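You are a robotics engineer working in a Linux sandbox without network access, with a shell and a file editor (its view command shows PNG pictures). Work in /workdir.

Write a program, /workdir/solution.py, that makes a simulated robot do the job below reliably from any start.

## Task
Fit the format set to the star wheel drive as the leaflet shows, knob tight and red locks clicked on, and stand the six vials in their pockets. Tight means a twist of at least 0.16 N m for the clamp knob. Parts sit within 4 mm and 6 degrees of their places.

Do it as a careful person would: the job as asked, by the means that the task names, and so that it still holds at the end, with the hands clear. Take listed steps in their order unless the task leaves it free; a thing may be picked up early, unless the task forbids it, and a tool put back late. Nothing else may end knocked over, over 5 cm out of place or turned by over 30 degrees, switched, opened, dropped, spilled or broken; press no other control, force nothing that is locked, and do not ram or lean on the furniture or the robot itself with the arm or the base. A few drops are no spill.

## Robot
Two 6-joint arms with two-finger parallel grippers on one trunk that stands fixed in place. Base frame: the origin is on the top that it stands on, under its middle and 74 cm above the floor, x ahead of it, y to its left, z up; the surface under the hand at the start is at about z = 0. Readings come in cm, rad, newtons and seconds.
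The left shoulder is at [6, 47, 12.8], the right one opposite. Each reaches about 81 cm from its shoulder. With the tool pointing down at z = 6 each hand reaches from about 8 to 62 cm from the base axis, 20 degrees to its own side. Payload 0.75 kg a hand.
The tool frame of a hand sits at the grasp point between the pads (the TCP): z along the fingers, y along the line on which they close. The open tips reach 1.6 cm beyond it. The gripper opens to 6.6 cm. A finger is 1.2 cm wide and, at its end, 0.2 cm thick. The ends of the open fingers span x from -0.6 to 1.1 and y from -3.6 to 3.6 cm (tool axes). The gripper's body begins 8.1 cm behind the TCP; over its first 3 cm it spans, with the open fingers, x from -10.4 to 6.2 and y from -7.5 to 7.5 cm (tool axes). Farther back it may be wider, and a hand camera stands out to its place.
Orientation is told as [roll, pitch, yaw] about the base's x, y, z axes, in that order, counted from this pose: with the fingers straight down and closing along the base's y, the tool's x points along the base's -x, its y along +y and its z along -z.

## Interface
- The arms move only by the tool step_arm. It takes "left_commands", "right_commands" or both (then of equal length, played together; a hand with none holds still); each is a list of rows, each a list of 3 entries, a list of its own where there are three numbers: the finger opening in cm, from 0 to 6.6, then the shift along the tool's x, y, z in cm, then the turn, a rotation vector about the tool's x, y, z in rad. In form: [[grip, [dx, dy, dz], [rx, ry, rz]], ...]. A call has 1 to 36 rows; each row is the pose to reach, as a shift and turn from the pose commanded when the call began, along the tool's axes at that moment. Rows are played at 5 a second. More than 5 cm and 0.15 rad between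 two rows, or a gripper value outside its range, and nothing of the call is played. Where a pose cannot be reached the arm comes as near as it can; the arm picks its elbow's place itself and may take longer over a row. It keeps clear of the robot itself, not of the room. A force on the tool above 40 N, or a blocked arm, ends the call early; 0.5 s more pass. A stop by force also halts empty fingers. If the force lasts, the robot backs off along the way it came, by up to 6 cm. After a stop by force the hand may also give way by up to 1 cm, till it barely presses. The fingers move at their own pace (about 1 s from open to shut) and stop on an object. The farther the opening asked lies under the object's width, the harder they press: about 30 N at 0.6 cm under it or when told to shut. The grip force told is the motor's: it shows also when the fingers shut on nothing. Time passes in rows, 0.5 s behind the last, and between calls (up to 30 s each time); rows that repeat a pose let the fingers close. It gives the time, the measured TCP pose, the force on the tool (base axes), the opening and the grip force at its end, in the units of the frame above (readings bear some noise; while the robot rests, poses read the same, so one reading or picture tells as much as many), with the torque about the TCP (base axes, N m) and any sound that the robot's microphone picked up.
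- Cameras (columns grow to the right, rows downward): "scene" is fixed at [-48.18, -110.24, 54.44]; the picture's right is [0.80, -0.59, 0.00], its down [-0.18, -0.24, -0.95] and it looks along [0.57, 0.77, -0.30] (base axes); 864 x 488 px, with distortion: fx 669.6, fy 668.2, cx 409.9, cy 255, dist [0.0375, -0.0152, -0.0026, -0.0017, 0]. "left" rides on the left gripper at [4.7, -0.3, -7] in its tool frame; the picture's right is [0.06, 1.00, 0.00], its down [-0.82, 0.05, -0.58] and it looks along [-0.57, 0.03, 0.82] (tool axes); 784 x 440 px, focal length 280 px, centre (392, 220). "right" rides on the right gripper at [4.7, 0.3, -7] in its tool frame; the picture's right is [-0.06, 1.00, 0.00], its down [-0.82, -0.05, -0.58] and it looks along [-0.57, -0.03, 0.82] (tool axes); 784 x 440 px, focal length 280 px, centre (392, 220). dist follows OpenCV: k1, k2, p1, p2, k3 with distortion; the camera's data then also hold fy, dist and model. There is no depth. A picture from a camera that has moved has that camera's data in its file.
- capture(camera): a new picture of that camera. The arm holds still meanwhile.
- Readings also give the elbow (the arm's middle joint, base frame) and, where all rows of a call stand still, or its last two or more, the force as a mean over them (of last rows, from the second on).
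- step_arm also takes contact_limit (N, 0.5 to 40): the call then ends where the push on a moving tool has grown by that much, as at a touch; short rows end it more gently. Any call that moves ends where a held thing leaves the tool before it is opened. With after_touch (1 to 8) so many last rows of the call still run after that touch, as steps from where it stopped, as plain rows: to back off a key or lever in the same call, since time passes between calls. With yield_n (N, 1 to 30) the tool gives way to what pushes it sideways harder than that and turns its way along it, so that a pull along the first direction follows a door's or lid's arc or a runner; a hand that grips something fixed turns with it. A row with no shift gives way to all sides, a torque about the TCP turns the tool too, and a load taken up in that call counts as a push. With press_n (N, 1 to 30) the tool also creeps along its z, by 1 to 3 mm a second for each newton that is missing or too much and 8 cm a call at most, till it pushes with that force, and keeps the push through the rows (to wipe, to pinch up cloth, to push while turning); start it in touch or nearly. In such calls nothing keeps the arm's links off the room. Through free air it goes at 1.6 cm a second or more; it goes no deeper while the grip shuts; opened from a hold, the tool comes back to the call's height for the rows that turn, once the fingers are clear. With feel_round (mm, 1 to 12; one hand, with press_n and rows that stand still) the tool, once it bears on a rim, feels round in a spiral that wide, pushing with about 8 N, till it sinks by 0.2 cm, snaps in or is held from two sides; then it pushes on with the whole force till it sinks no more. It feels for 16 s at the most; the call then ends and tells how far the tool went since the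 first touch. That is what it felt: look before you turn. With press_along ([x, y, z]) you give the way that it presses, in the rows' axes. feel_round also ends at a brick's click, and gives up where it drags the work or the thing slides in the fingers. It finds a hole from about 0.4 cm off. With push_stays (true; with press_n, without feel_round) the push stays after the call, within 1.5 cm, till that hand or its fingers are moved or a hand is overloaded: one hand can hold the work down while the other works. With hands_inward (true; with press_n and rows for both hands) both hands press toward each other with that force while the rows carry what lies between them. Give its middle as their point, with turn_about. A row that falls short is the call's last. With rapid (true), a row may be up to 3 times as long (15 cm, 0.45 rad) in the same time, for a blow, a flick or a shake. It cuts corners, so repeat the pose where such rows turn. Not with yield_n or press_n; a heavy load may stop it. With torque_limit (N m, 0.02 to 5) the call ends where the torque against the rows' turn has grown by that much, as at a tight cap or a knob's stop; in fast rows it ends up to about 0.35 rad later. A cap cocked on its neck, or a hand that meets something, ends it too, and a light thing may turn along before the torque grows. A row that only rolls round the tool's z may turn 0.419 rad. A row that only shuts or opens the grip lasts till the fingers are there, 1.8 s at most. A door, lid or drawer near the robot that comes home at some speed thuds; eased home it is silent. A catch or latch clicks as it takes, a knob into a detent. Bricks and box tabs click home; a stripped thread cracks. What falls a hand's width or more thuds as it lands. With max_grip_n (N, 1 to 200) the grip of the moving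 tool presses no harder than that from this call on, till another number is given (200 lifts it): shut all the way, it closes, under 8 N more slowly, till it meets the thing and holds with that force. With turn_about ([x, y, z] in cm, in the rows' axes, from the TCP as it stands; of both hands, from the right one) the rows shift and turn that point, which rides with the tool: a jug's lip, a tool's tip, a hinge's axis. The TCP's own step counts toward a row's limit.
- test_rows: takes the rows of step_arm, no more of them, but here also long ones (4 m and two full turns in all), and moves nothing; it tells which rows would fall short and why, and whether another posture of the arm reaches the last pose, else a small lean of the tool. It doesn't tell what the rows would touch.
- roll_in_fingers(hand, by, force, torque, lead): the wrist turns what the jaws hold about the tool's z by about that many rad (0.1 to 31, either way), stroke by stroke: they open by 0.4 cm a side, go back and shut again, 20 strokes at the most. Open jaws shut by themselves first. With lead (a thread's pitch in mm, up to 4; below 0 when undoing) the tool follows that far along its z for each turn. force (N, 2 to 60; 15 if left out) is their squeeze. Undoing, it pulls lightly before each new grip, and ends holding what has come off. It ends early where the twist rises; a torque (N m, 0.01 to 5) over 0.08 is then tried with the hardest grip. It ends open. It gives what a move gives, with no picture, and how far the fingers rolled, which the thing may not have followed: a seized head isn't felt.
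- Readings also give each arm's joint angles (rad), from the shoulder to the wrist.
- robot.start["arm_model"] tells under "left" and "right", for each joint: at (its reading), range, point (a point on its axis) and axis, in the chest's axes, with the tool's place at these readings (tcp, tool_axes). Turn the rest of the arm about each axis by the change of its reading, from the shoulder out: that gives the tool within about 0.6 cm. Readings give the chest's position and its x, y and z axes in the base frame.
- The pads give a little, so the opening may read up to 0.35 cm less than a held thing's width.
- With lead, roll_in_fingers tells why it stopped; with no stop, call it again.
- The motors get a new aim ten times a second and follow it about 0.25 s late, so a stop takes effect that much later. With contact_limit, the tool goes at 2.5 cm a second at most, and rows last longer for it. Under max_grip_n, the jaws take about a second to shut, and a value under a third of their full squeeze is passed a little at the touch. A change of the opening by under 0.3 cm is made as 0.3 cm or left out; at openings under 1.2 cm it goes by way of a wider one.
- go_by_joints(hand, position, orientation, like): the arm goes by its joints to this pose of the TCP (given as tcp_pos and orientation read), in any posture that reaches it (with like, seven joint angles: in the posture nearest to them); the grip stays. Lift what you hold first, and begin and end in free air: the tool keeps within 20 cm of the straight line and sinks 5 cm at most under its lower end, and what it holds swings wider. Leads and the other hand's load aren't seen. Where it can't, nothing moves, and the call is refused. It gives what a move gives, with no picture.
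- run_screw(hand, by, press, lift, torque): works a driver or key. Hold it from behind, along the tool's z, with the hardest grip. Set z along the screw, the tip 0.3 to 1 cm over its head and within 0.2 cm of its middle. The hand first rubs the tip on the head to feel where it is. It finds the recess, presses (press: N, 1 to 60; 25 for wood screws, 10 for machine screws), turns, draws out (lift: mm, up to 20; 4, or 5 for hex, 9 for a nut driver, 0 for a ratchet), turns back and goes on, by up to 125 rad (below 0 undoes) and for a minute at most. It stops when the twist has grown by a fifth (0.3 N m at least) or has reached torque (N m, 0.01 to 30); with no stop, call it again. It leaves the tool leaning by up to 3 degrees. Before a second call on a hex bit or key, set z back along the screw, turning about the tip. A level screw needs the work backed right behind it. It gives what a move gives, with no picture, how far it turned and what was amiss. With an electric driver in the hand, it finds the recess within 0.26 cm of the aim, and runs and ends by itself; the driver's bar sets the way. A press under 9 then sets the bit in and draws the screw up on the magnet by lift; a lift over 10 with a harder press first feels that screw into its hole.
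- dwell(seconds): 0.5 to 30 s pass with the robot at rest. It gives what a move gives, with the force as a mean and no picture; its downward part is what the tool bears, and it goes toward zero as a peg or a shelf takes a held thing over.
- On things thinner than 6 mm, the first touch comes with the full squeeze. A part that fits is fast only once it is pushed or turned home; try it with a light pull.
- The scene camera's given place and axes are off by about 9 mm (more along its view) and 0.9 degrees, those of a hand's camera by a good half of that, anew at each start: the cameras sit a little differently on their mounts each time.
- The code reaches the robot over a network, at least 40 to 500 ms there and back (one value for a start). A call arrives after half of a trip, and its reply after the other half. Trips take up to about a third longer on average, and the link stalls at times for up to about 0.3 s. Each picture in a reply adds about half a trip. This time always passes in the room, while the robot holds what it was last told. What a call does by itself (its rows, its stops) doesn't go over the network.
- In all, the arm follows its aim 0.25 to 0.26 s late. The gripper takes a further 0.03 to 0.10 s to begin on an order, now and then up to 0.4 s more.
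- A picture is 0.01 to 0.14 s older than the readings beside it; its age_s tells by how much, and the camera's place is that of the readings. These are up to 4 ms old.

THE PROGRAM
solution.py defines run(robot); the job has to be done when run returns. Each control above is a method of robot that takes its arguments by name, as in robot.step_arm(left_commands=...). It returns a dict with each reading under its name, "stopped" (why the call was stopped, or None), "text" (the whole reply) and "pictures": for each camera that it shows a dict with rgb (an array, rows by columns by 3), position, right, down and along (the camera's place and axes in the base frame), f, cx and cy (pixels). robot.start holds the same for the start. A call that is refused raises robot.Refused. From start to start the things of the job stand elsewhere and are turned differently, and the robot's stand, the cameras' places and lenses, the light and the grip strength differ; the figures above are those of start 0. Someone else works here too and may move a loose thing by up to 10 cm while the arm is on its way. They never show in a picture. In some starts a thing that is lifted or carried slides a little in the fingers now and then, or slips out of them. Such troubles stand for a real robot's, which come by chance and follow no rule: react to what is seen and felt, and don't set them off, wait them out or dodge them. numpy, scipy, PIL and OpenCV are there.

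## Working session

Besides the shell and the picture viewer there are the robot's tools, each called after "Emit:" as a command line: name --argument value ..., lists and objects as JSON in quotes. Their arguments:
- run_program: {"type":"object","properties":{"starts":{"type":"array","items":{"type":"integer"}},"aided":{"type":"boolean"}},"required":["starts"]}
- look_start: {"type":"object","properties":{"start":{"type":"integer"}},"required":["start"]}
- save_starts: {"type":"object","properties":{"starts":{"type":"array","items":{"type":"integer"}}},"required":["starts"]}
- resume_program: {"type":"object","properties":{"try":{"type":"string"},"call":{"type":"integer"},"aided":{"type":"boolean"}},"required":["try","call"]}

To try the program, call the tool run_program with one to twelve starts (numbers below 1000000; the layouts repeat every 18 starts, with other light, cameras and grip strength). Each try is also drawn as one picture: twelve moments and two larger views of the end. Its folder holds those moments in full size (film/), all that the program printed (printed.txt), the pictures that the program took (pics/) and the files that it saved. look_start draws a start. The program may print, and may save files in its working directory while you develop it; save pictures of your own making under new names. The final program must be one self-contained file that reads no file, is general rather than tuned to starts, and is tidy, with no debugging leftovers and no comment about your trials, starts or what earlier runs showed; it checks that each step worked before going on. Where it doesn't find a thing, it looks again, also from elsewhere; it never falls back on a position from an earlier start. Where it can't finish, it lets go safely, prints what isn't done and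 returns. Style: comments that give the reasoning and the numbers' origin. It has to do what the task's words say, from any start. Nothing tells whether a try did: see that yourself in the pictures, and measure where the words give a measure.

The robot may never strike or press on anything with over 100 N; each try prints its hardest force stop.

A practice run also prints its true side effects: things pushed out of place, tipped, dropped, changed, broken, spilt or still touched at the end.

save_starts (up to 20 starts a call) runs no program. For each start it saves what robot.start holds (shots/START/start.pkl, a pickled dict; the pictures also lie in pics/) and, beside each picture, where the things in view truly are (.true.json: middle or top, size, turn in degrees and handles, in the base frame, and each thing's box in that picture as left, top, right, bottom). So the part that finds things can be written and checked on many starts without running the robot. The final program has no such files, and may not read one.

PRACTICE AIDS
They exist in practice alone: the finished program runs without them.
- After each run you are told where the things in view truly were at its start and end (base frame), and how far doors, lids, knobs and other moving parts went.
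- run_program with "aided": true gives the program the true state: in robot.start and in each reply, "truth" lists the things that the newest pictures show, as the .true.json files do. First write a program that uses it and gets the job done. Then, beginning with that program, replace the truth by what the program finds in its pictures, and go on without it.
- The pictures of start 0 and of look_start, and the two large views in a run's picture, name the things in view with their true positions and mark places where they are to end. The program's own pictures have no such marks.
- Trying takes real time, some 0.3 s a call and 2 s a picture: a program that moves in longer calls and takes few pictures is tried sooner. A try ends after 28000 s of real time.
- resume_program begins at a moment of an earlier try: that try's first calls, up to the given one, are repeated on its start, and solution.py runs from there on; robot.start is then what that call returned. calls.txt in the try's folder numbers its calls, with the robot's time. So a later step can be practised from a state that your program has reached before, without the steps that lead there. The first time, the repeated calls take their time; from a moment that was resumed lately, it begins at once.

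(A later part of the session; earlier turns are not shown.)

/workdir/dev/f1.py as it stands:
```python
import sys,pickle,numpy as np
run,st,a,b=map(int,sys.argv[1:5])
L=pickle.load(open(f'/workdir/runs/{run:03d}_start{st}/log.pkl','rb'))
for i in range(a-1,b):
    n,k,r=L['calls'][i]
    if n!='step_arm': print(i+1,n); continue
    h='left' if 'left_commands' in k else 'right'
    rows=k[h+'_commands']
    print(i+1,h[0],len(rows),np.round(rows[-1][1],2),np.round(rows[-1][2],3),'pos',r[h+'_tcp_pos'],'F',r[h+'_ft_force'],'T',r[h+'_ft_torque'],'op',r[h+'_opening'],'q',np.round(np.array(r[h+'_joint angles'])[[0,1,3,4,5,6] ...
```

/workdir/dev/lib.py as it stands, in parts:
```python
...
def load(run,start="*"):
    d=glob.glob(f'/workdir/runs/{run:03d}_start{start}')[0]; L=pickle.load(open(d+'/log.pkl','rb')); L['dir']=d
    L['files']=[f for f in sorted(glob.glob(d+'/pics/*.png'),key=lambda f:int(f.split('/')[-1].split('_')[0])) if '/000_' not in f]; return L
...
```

```bash
cd /workdir/dev; python3 f1.py 19 3 254 262 | cut -c1-200; echo; python3 f1.py 19 10 103 110 | cut -c1-200; echo; python3 f1.py 19 7 180 188 | cut -c1-200;  grep -B4 -A3 "not to be seen" ../runs/019_start10/out.txt ../runs/019_start12/out.txt -h | cut -c1-200; grep -h -B1 "missed it" ../runs/019_start*/out.txt | cut -c1-200
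```

```text
254 r 31 [-45.5  -17.02 -31.79] [ 0.242 -0.34  -1.032] pos [32.48, -46.9, 25.37] F [11.9, 0.6, 5.7] T [0.02, -0.36, -0.02] op 6.58 q [-0.02 -0.31  1.81  0.03  1.64 -0.08]  
255 l 23 [ 15.65 -33.92  18.99] [-0.08   0.088  1.035] pos [15.32, 11.59, 9.23] F [1.8, -3.8, 5.8] T [0.36, 0.12, -0.01] op 6.61 q [1.29 0.15 1.85 0.05 1.2  0.24]  
256 capture
257 l 7 [-0.87  0.78  7.33] [ 0.002 -0.023 -0.012] pos [15.89, 11.09, 2.97] F [1.1, -4.6, 27.9] T [0.43, 0.59, -0.22] op 3.67 q [1.28 0.25 1.95 0.05 0.96 0.22]  
258 l 1 [-0.  0.  0.] [-0. -0. -0.] pos [15.86, 10.85, 3.03] F [-0.4, 3.4, -0.5] T [-0.14, -0.09, 0.02] op 0.87 q [1.28 0.24 1.95 0.04 0.95 0.24]  STOP
259 l 1 [ 0. -0.  0.] [-0. -0.  0.] pos [15.79, 10.81, 3.05] F [1.0, -1.4, 1.3] T [0.21, -0.01, 0.0] op 3.78 q [1.29 0.24 1.95 0.05 0.95 0.24]  
260 l 10 [  0.15  -0.69 -10.87] [ 0.013 -0.021  0.018] pos [15.51, 10.95, 12.84] F [0.1, 1.7, -9.8] T [-0.37, -0.1, 0.01] op 3.78 q [1.29 0.09 1.79 0.04 1.25 0.24]  
261 l 4 [0.61 0.71 4.31] [-0.014  0.069 -0.009] pos [15.64, 11.29, 10.07] F [-1.3, -1.1, 4.2] T [0.01, 0.0, 0.0] op 6.58 q [1.28 0.14 1.84 0.05 1.2  0.22]  
262 capture

103 r 32 [ 16.37 -49.13 -21.13] [0.214 0.318 0.769] pos [32.63, -46.84, 25.21] F [12.4, 0.3, 3.6] T [-0.06, -0.32, -0.07] op 6.59 q [-0.   -0.31  1.81  0.01  1.63  0.03]  
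104 l 11 [10.31 -5.92 16.3 ] [-0.033  0.018  0.504] pos [21.53, 42.37, 9.73] F [-0.4, 0.2, 7.3] T [0.01, 0.34, 0.04] op 6.56 q [ 0.35 -0.57  2.54 -0.05  1.19 -0.15]  
105 capture
106 l 8 [-0.02 -0.67  8.21] [ 0.024  0.002 -0.001] pos [21.25, 42.15, 1.54] F [-4.4, -1.2, 27.8] T [0.57, 0.23, 0.01] op 5.45 q [ 0.35 -0.35  2.72 -0.04  0.78 -0.15]  
107 l 1 [0. 0. 0.] [-0. -0.  0.] pos [21.3, 42.16, 1.55] F [0.1, -0.9, 6.9] T [0.16, -0.16, 0.04] op 4.0 q [ 0.34 -0.35  2.72 -0.04  0.78 -0.14]  STOP
108 l 1 [-0.  0. -0.] [ 0. -0. -0.] pos [21.15, 41.79, 1.6] F [-3.6, -5.9, 9.0] T [0.06, -0.16, 0.16] op 5.35 q [ 0.35 -0.35  2.72 -0.02  0.78 -0.14]  
109 l 11 [ 1.000e-02  3.500e-01 -1.177e+01] [-0.003 -0.013 -0.031] pos [21.32, 42.07, 12.84] F [1.3, -2.5, -9.0] T [-0.04, -0.35, -0.01] op 5.51 q [ 0.35 -0.62  2.46 -0.03  1.32 -0.14]  
110 l 4 [0.31 0.18 3.64] [-0.007  0.025 -0.239] pos [21.55, 42.48, 9.99] F [-0.9, -1.0, 5.3] T [0.1, 0.31, 0.02] op 6.59 q [ 0.33 -0.57  2.53 -0.04  1.2   0.09]  

180 l 29 [32.19 39.33 -8.58] [ 0.09  -0.223 -1.03 ] pos [32.3, 46.5, 25.54] F [12.1, -0.9, 5.8] T [0.13, 0.02, 0.06] op 6.54 q [-0.02 -0.31  1.8   0.05  1.66  0.02]  
181 r 30 [18.77 43.96 21.2 ] [0.155 0.076 0.038] pos [14.16, 0.5, 11.1] F [0.5, 1.8, 5.7] T [-0.43, 0.0, 0.09] op 6.6 q [1.36 0.49 1.26 0.09 1.43 1.42]  
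182 capture
183 r 7 [-0.27 -0.05  7.63] [-0.007  0.011  0.024] pos [13.75, 0.33, 3.54] F [0.8, 2.1, 4.8] T [-0.4, 0.01, 0.07] op 5.59 q [1.37 0.56 1.4  0.11 1.22 1.42]  
184 r 1 [0. 0. 0.] [-0.  0. -0.] pos [13.73, 0.26, 3.27] F [-1.1, -8.4, 1.5] T [0.41, -0.06, -0.05] op 4.05 q [1.37 0.56 1.41 0.11 1.2  1.42]  
185 r 20 [-23.88  -3.45 -14.2 ] [-0.06  -0.084 -1.104] pos [38.37, -5.13, 13.32] F [12.1, 16.2, 3.2] T [-0.31, 0.29, -0.01] op 4.05 q [ 0.87  0.67  0.88  0.1   1.61 -0.13]  
186 capture
187 r 20 [ 9.05 23.11 11.05] [0.068 0.084 1.102] pos [13.46, 0.27, 5.99] F [-0.1, 2.6, 4.9] T [-0.38, 0.1, 0.03] op 4.05 q [1.37 0.53 1.38 0.1  1.28 1.43]  
188 capture
  seen p105  q0.76 n102 [0.5 1.1 0.1 -0.1 -0.1 0.4]
== vial call 459 t968
 take c459 p106 vial r tilt 20 cost 8 at [64.7 -27.6 0.0] to [33.3 1.1 1.2] seen [-0.3 0.4 -0.0 -0.1 -0.1 0.0] down [4.7 6.0 6.1] open 2.83
  hold p107 q0.17 0.27 [0.0 0.0 0.0 0.0 0.0 0.0] open 2.83 z 5.85
vial: it is not to be seen in the fingers
  hold p108 q0.35 0.29 [0.0 0.0 0.0 0.0 0.0 0.0] open 2.83 z 2.63
 take c473 p109 vial r tilt 20 cost 8 at [64.6 -27.6 0.0] to [33.3 1.1 1.2] seen [0.0 5.7 0.0 -0.1 -0.1 0.0] down [1.0 2.0 7.7] open 2.83
  hold p110 q0.65 0.65 [0.4 1.3 -0.7 0.4 -0.1 -0.1] open 2.83 z 6.33
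--
  seen p106  q0.78 n99 [1.7 1.0 0.6 -0.2 0.1 -0.4]
== vial call 461 t985
 take c461 p107 vial r tilt 30 cost 9 at [64.5 -32.6 0.0] to [33.5 -8.5 1.2] seen [-1.0 1.0 0.5 -0.1 -0.0 0.0] down [-3.2 2.0 -4.2] open 2.84
  hold p108 q0.29 0.35 [0.0 0.0 0.0 0.0 0.0 0.0] open 2.84 z 5.87
vial: it is not to be seen in the fingers
  hold p109 q0.64 0.37 [-0.2 3.2 -1.0 0.1 -0.5 -0.3] open 2.84 z 2.40
 take c475 p110 vial r tilt 30 cost 9 at [64.4 -32.5 0.1] to [33.5 -8.5 1.2] seen [2.2 2.4 -0.0 -0.0 -0.0 0.0] down [2.7 2.2 3.3] open 2.84
  hold p111 q0.72 0.72 [-0.7 0.6 -1.4 0.3 -0.8 -0.2] open 2.81 z 5.93
 take c102 p35 bronz l tilt 0 cost 8 at [21.1 41.7 0.0] to [37.8 5.6 1.2] seen [-0.1 1.3 -0.0 -0.0 0.1 0.0] down [-2.5 -3.9 0.6] open 5.35
bronze ring: the fingers missed it
--
 take c250 p58 guide l tilt 10 cost 6 at [21.5 -3.0 0.0] to [38.0 5.5 2.8] seen [1.7 1.7 0.3 0.2 0.0 0.1] down [-0.8 -0.5 -1.6] open 3.67
guide: the fingers missed it
--
 take c99 p35 star  l tilt 10 cost 3 at [41.9 25.5 0.0] to [33.3 0.8 2.0] seen [-0.6 -0.3 0.7 -0.1 0.2 0.0] down [-1.3 0.2 -1.6] open 5.22
star wheel: the fingers missed it
--
 take c253 p62 guide l tilt 0 cost 7 at [15.5 10.5 0.0] to [33.1 10.2 2.8] seen [1.3 1.9 0.6 0.3 -0.1 -0.4] down [-0.8 -6.5 12.6] open 3.78
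guide: the fingers missed it
```

```bash
cd /workdir/dev; cat pv.py; python3 pv.py 19 10 106 107 108; python3 - <<'E'
import pickle,numpy as np
L=pickle.load(open('/workdir/runs/019_start3/log.pkl','rb'))
for i in (249,250,251,252,255,261):
    n,k,r=L['calls'][i]
    if n=='capture': print(i+1,[(t['centre'],t['yaw'],t['tilt']) for t in r['truth'] if 'guide' in t['name']])
L=pickle.load(open('/workdir/runs/019_start10/log.pkl','rb'))
for i in range(458,480):
    n,k,r=L['calls'][i]
    if n=='capture': print(i+1,[(t['centre'],t['yaw'],t['tilt']) for t in r['truth'] if 'vial' in t['name'] and (t['centre'][2]>5.3 or t['centre'][0]>50)])
E
python3 f1.py 19 10 460 466 | cut -c1-200
```

```text
"""python3 pv.py RUN START pic... : pictures (numbered as pN in out.txt) with the best fits drawn"""
from lib import *
import sys
L=load(int(sys.argv[1]),sys.argv[2]); ims=[]
for p in map(int,sys.argv[3:]):
    i=[k for k,m in enumerate(L['views']) if m['pic']==p-1][0]; v=getview(L,i); items=[]
    fs=[f for f in L['fits'] if f['views']==[i]]
    for name in dict.fromkeys(f['model'] for f in fs):
        f=max((f for f in fs if f['model']==name),key=lambda f:f['q']*(f['n']>20)); M=globals()[name]; items.append((getattr(M,'model',M),f['X']))
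        print(p,name,'q%.2f n%d'%(f['q'],f['n']),f['X'][:3,3].round(2),'lean %.0f'%np.degrees(lean_of(f['X'])))
    ims.append(overlay(v,items,1))
while len(ims)%2 and len(ims)>1: ims.append(ims[0]*0)
cv2.imwrite('/workdir/viz/a.png',np.vstack([np.hstack(ims[i:i+2]) for i in range(0,len(ims),2)]))
106 VIAL q0.73 n109 [ 64.63 -27.6   -0.07] lean 0
107 VIAL q0.27 n106 [30.99 -0.55  7.03] lean 26
108 VIAL q0.35 n109 [ 64.62 -27.1    2.63] lean 2
256 [([31.4, -16.0, 0.7], 89.0, 0), ([13.9, 9.7, 0.7], 30.0, 0)]
262 [([31.4, -16.0, 0.7], 89.0, 0), ([9.9, 16.4, 0.7], 44.0, 0)]
459 [([65.0, -27.0, 3.9], 7.0, 0)]
461 [([65.0, -27.0, 3.9], 7.0, 0)]
465 [([33.2, 1.5, 9.8], 22.0, 2)]
467 [([64.9, -26.3, 6.6], 9.0, 0)]
475 [([64.9, -26.5, 3.9], 9.0, 0)]
479 [([33.3, 1.4, 10.2], 21.0, 1)]
460 r 17 [  9.24 -35.9    1.42] [ 0.207 -0.125  0.689] pos [62.3, -27.85, 13.27] F [-8.1, -2.8, 1.6] T [-0.12, 0.21, 0.02] op 6.59 q [ 0.33  0.63  1.   -0.    1.15  0.06]  
461 capture
462 r 8 [-0.64  0.63  7.26] [ 0.008 -0.026 -0.011] pos [65.18, -26.24, 6.65] F [-20.8, -7.2, -0.5] T [-0.08, 0.33, 0.03] op 4.1 q [ 0.34  0.8   0.92 -0.03  1.05  0.08]  
463 r 1 [ 0.  0. -0.] [-0. -0. -0.] pos [65.39, -26.16, 6.71] F [3.9, 0.9, 3.8] T [-0.14, 0.31, -0.06] op 2.83 q [ 0.34  0.8   0.92 -0.03  1.04  0.08]  
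464 r 33 [ 18.98  36.23 -13.94] [-0.091  0.005 -0.199] pos [33.19, 2.36, 12.48] F [1.4, 2.0, 5.6] T [-0.27, 0.23, -0.07] op 2.83 q [ 1.15  0.53  1.21 -0.26  1.09  0.73]  
465 capture
466 r 31 [-12.6  -40.16   8.15] [0.075 0.006 0.212] pos [65.38, -25.91, 9.34] F [4.2, 0.9, 4.8] T [-0.04, 0.35, 0.06] op 2.83 q [ 0.34  0.8   0.83 -0.01  1.13  0.08]  
```

View /workdir/viz/a.png

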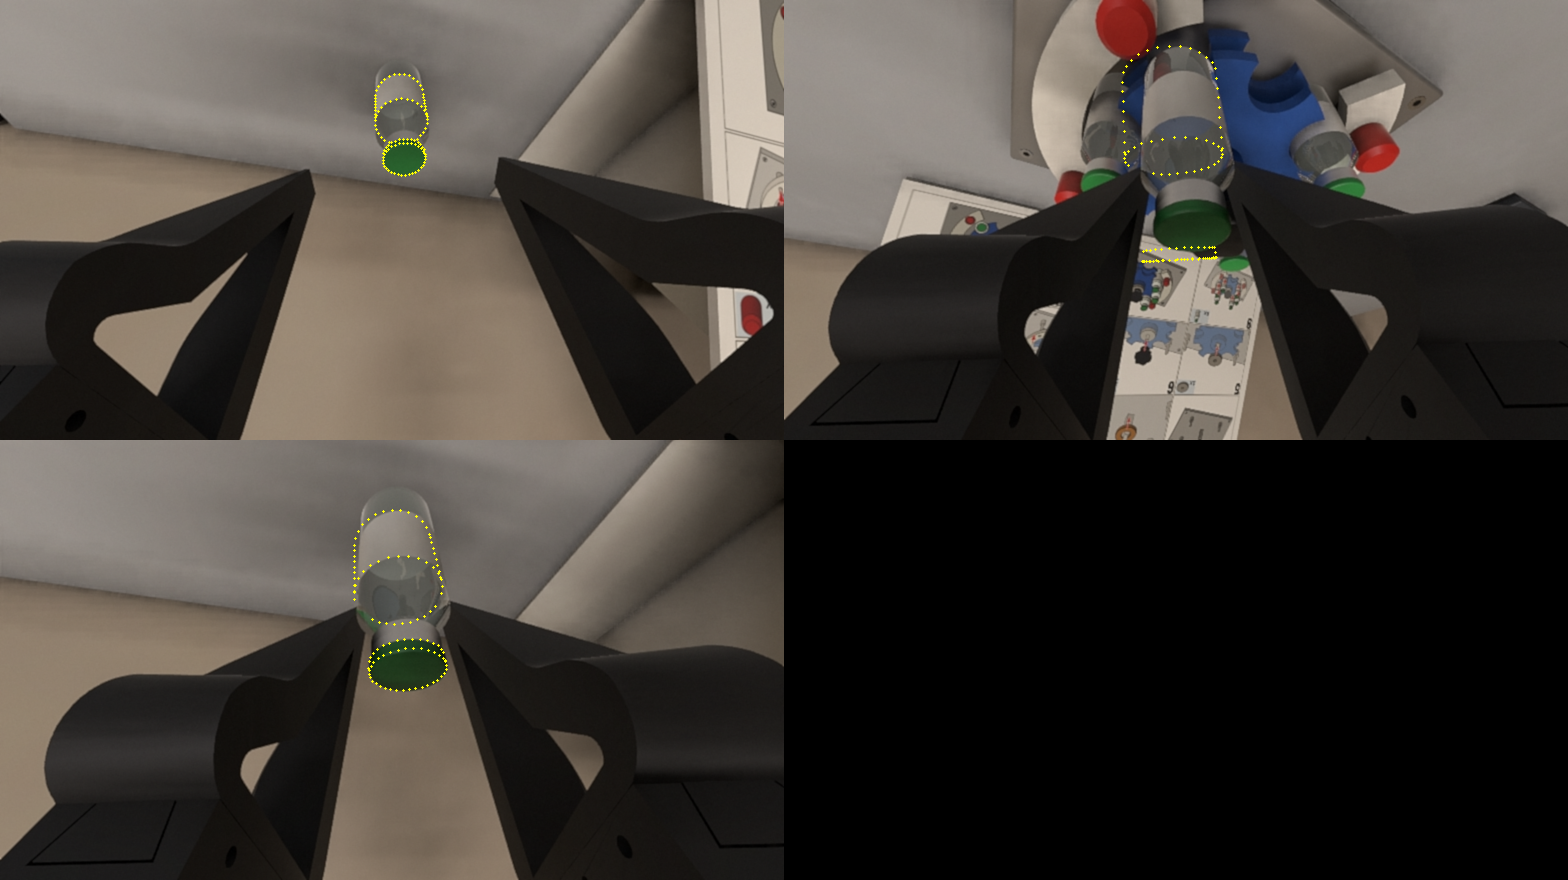

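```bash
cd /workdir/dev; sed -n '/^class Fit/,$p' ../src/d_vision.py; cat ../src/g_find.py; cat ed.py
```

```text
class Fit:
    """A model's pose X fitted to the edges in some views.

    sigma is how far the guess may be off (3 shifts, 3 turns, along axes). quality is the share of the
    model's edge points that found an edge within a pixel, and info the pictures' own certainty.
    """

    def __init__(self, views, model, guess, sigma, screens=(), spreads=(4, 3, 2, 1.5, 1), start=None, axes=np.eye(3)):
        self.X = guess if start is None else start
        axes = np.kron(np.eye(2), axes)
        prior = axes @ np.diag(1 / np.asarray(sigma, float) ** 2) @ axes.T
        self.quality, self.count, self.info = 0.0, 0, np.zeros((6, 6))
        for k, spread in enumerate(spreads):
            if k in (0, len(spreads) - 2):
                edges = [visible_edges(model, self.X, view.eye, screens) for view in views]
            parts = [self._measure(view, e, spread) for view, e in zip(views, edges)]
            J, shift, weight = (np.concatenate(column) for column in zip(*parts))
            if len(shift) < 10:
                self.quality = 0.0
                return
            step = np.zeros(6)
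            for _ in range(5):
                miss = shift - J @ step
                # Neighbouring points err together, so each counts as if it were 1 px off.
                w = weight / (1 + (miss / (0.6 * spread)) ** 2)
                self.info = J.T @ (J * w[:, None])
                step = np.linalg.solve(self.info + prior, J.T @ (w * shift) + prior @ gap(guess, self.X))
            self.X = nudge(self.X, step)
            self.count = len(shift)
            self.quality = float(np.mean(weight * np.exp(-0.5 * ((shift - J @ step) / 0.7) ** 2)))

    def _measure(self, view, edges, spread):
        pixels, normals = view.trace(self.X, edges)
        k = view.shows(pixels)
        if not k.any():
            return np.zeros((0, 6)), np.zeros(0), np.zeros(0)
        pixels, normals, arms = pixels[k], normals[k], edges[k, :3] @ self.X[:3, :3].T
        depth = (arms + self.X[:3, 3] - view.eye) @ view.camera[:3, 2]
        pull = np.c_[normals * view.f, -(normals * (pixels - view.centre)).sum(1)] / depth[:, None]
        pull = pull @ view.camera[:3, :3].T
        return (np.c_[pull, np.cross(arms, pull)], *view.find_edges(pixels, normals, spread))


def edge_scores(view, edges, poses, slack):
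    """For each of many poses: the share of a model's edge points that meet an edge in the picture."""
    maps, scores = view.edge_maps(slack), []
    for batch in np.array_split(poses, len(poses) // 500 + 1):
        turned = batch[:, :3, :3].transpose(0, 2, 1)
        world = np.concatenate([edges[:, :3] @ turned + batch[:, None, :3, 3], edges[:, 3:] @ turned], 2)
        pixels, normals = view.trace(np.eye(4), world)
        index, seen = view.indices(pixels)
        way = np.round(np.arctan2(normals[..., 1], normals[..., 0]) / (pi / 8)).astype(int) % 8
        # A hidden point counts a little, about as much as one that meets an edge by chance.
        scores.append(np.where(seen, maps[(way, *index)], 0.3).mean(1))
    return np.concatenate(scores)


def best_places(view, model, poses, slack, keep):
    """Those of many poses at which the model meets most edges. The poses must show it from about the same side."""
    poses = np.array(poses)
    scores = edge_scores(view, visible_edges(model, poses[len(poses) // 2], view.eye), poses, slack)
    return poses[np.argsort(-scores)[:keep]]


# ---------------------------------------------------------------- finding parts

def rest_turns(kind):
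    """The orientations in which a part may lie, at steps fine enough for a fit to take over."""
    step = min(0.2, 0.5 / kind.radius)
    spins = np.arange(0, min(kind.period, pi / 4) if kind is WHEEL else kind.period, step) if kind.period else [0]
    for lean in (0, *kind.leans):
        if lean in (0, pi):
            yield from (rz(spin) @ ry(lean) for spin in spins)
        else:
            # The last turn puts a valley between two lobes downward, where the part is the knob.
            n = 12 if lean < 1 else 36
            yield from (rz(k * 2 * pi / n) @ ry(lean) @ rz(pi / 6) for k in range(n))


def spun_like(X, other):
    """X, turned about its axis as the other pose is."""
    return X @ pose(R=rz(heading((inv(X) @ other)[:3, 0])))


def turned_like(kind, X, other):
    """X, turned about its axis as near to the other pose as the part's symmetry allows."""
    angle = heading((inv(X) @ other)[:3, 0])
    return X @ pose(R=rz(angle - wrap(angle, kind.period) if kind.period else angle))


def seeds(view, bench, kind):
    """For each way to lie: all poses, 3 pixels apart, that put the marks on the right colour and rest on something."""
    mask = view.coloured(kind.colour)
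    # Every part has edges, so bare stretches of the table are left out.
    near_edges = cv2.dilate((view.edge_maps(3).max(0) > 0.5).astype(np.uint8), np.ones((61, 61), np.uint8)) > 0
    rows, columns = np.nonzero((mask & near_edges)[::3, ::3])
    pixels = np.c_[columns, rows] * 3
    pixels = pixels[bench.in_sight(view.on_plane(pixels, kind.marks[0, 2]), view.eye)]
    levels, height_at = bench.relief(kind)
    for R in rest_turns(kind):
        marks, foot, middle = kind.marks @ R.T, kind.lowest(pose(R=R)), R @ UP * kind.height / 2
        propped = 0.1 < np.arccos(R[2, 2]) < 1
        for level in {0} if propped else levels:
            places = view.on_plane(pixels, level - foot[2] + marks[0, 2]) - marks[0]
            if propped:
                places = places[(height_at(places + foot) == 0) & (height_at(places + middle + 1.3 * (middle - foot)) > 0)]
            else:
                places = places[height_at(places + middle) == level]
            misses = np.zeros(len(places))
            for mark in marks[1:]:
                index, seen = view.indices(view.project(places + mark))
                misses += np.where(seen, ~mask[index], 0.3)
                places, misses = places[misses < 0.2 * len(marks) + 0.5], misses[misses < 0.2 * len(marks) + 0.5]
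            if len(places):
                poses = np.tile(pose(R=R), (len(places), 1, 1))
                poses[:, :3, 3] = places
                yield poses


def fit_resting(view, kind, X, screens=(), slack=1.0):
    """Fits a part that rests on something: a level one stays level and at its height, to within the camera's errors."""
    sigma = [slack, slack, 0.1, 0.005, 0.005, 0.2] if abs(X[2, 2]) > 0.999 else [slack, slack, 0.15, 0.08, 0.08, 0.2]
    fit = Fit([view], kind.model, X, sigma, screens, spreads=(5, 3, 2, 1.5, 1))
    if kind is WHEEL:
        # The pockets look the same after an eighth of a turn, so the square hole has to tell.
        fit.X = best_places(view, kind.model[1:], [fit.X, fit.X @ pose(R=rz(pi / 4))], 1, 1)[0]
    # Parts mostly stand upright, and that counts: the other poses have more freedom to match stray edges.
    fit.score = fit.quality - 0.08 * (X[2, 2] < 0.999)
    return fit


def scan(view, bench, kind):
    """The parts of a kind that a picture may show, as fits with the best first."""
    guesses = []
    for poses in seeds(view, bench, kind):
        # The edges that show from straight above show from every side.
        edges = visible_edges(kind.model, poses[0], poses[0][:3, 3] + [0.01, 0, 99])
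        scores = edge_scores(view, edges[::len(edges) // 60 + 1], poses, 3)
        while scores.max() > 0.45:
            X = poses[scores.argmax()]
            guesses.append((scores.max(), X))
            scores[norm(poses[:, :2, 3] - X[:2, 3], axis=1) < 1.5] = 0

    def together(X, Y):
        """Whether two poses put the first mark on about the same spot of the picture."""
        a, b = (apply(Z, kind.marks[0]) - view.eye for Z in (X, Y))
        return norm(np.cross(a, b)) / norm(b) < 1.5

    fits, tried = [], []
    for _, X in sorted(guesses, key=lambda guess: -guess[0]):
        if len(tried) < 8 + 4 * kind.count and sum(together(X, Y) and abs(Y[2, 2] - X[2, 2]) < 0.05 for Y in tried) < 2:
            tried.append(X)
            fits.append(fit_resting(view, kind, X))
    found = []
    for fit in sorted(fits, key=lambda fit: -fit.score):
        if fit.score > 0.45 and fit.count > 30 and not any(together(fit.X, other.X) for other in found):
            found.append(fit)
    return found


def witnesses(views, bench, thing, reach):
    """The views from within reach that should show most of a part, nearest first."""
    skin = apply(thing.X, thing.kind.skin)
    return sorted((view for view in views if norm(view.eye - thing.middle) < reach
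                   and view.shows(view.project(skin)).mean() > 0.45 and bench.in_sight(thing.middle[None], view.eye)[0]),
                  key=lambda view: norm(view.eye - thing.middle))


def overlap(a, b):
    """Whether two parts would take up the same room."""
    return any(Body(p.kind.solid, p.X).clearance(np.vstack([apply(q.X, q.kind.skin), q.middle]), np.zeros(len(q.kind.skin) + 1)) < -0.35
               for p, q in ((a, b), (b, a))) or norm(a.middle - b.middle) < 0.7


def update(bench, views, kind):
    """Brings the loose parts of a kind up to date with new pictures: confirmed, moved, found or lost."""
    things = bench.loose(kind)
    others = [t for t in bench.known() if t not in things and not t.lost]
    screens = [(PLATE[:-4], bench.drive)] + [(t.kind.solid, t.X) for t in others]
    guesses = [(fit.X, view) for view in views for fit in scan(view, bench, kind)]
    guesses += [(t.X, view) for t in things if t.X is not None for view in witnesses(views, bench, t, 52)[:1]]
    sightings = []
    for X, view in guesses:
        # What is really there shows in a second picture too, where there is one.
        first = fit_resting(view, kind, X, screens)
        more = witnesses([v for v in views if v is not view], bench, Thing(kind, first.X), 52)[:3]
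        second = max((fit_resting(v, kind, first.X, screens, 0.2).score for v in more), default=first.score - 0.15)
        # A camera's error may put a part a mm into the table, where no finger could go.
        new = Thing(kind, lifted(first.X, max(-kind.lowest(first.X)[2], 0)))
        # It takes less to confirm a part where one was expected than to find one elsewhere.
        expected = any(t.X is not None and norm(t.middle - new.middle) < 1 for t in things)
        if first.count > 30:
            sightings.append((0.65 * first.score + 0.35 * second + 0.13 * expected, new))
    seen = []
    for score, new in sorted(sightings, key=lambda sighting: -sighting[0]):
        if score > 0.58 and len(seen) < len(things) and not any(overlap(new, t) for t in others + seen):
            seen.append(new)

    def distance(thing, new):
        return 12 if thing.X is None else min(norm(thing.middle - new.middle), 12 if thing.lost else np.inf)

    # Each sighting goes to the nearest part; nobody moves a part by more than 10 cm, but a lost one may be anywhere.
    while seen:
        thing, new = min(itertools.product(things, seen), key=lambda pair: distance(*pair))
        if distance(thing, new) > 12:
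            break
        thing.X, thing.lost = new.X if thing.X is None else turned_like(kind, new.X, thing.X), False
        things.remove(thing)
        seen.remove(new)
    for thing in things:
        thing.lost = thing.lost or bool(witnesses(views, bench, thing, 25))
def sub(f,a,b,n=1):
    f='/workdir/src/'+f if '/' not in f else f
    s=open(f).read(); assert s.count(a)>=1,(f,a); open(f,'w').write(s.replace(a,b) if n==0 else s.replace(a,b,n))
def between(f,a,b,new):
    "replaces from the start of a up to the start of b (b=None: to the end)"
    f='/workdir/src/'+f if '/' not in f else f
    s=open(f).read(); i=s.index(a); j=len(s) if b is None else s.index(b,i+1); open(f,'w').write(s[:i]+new+s[j:])
```

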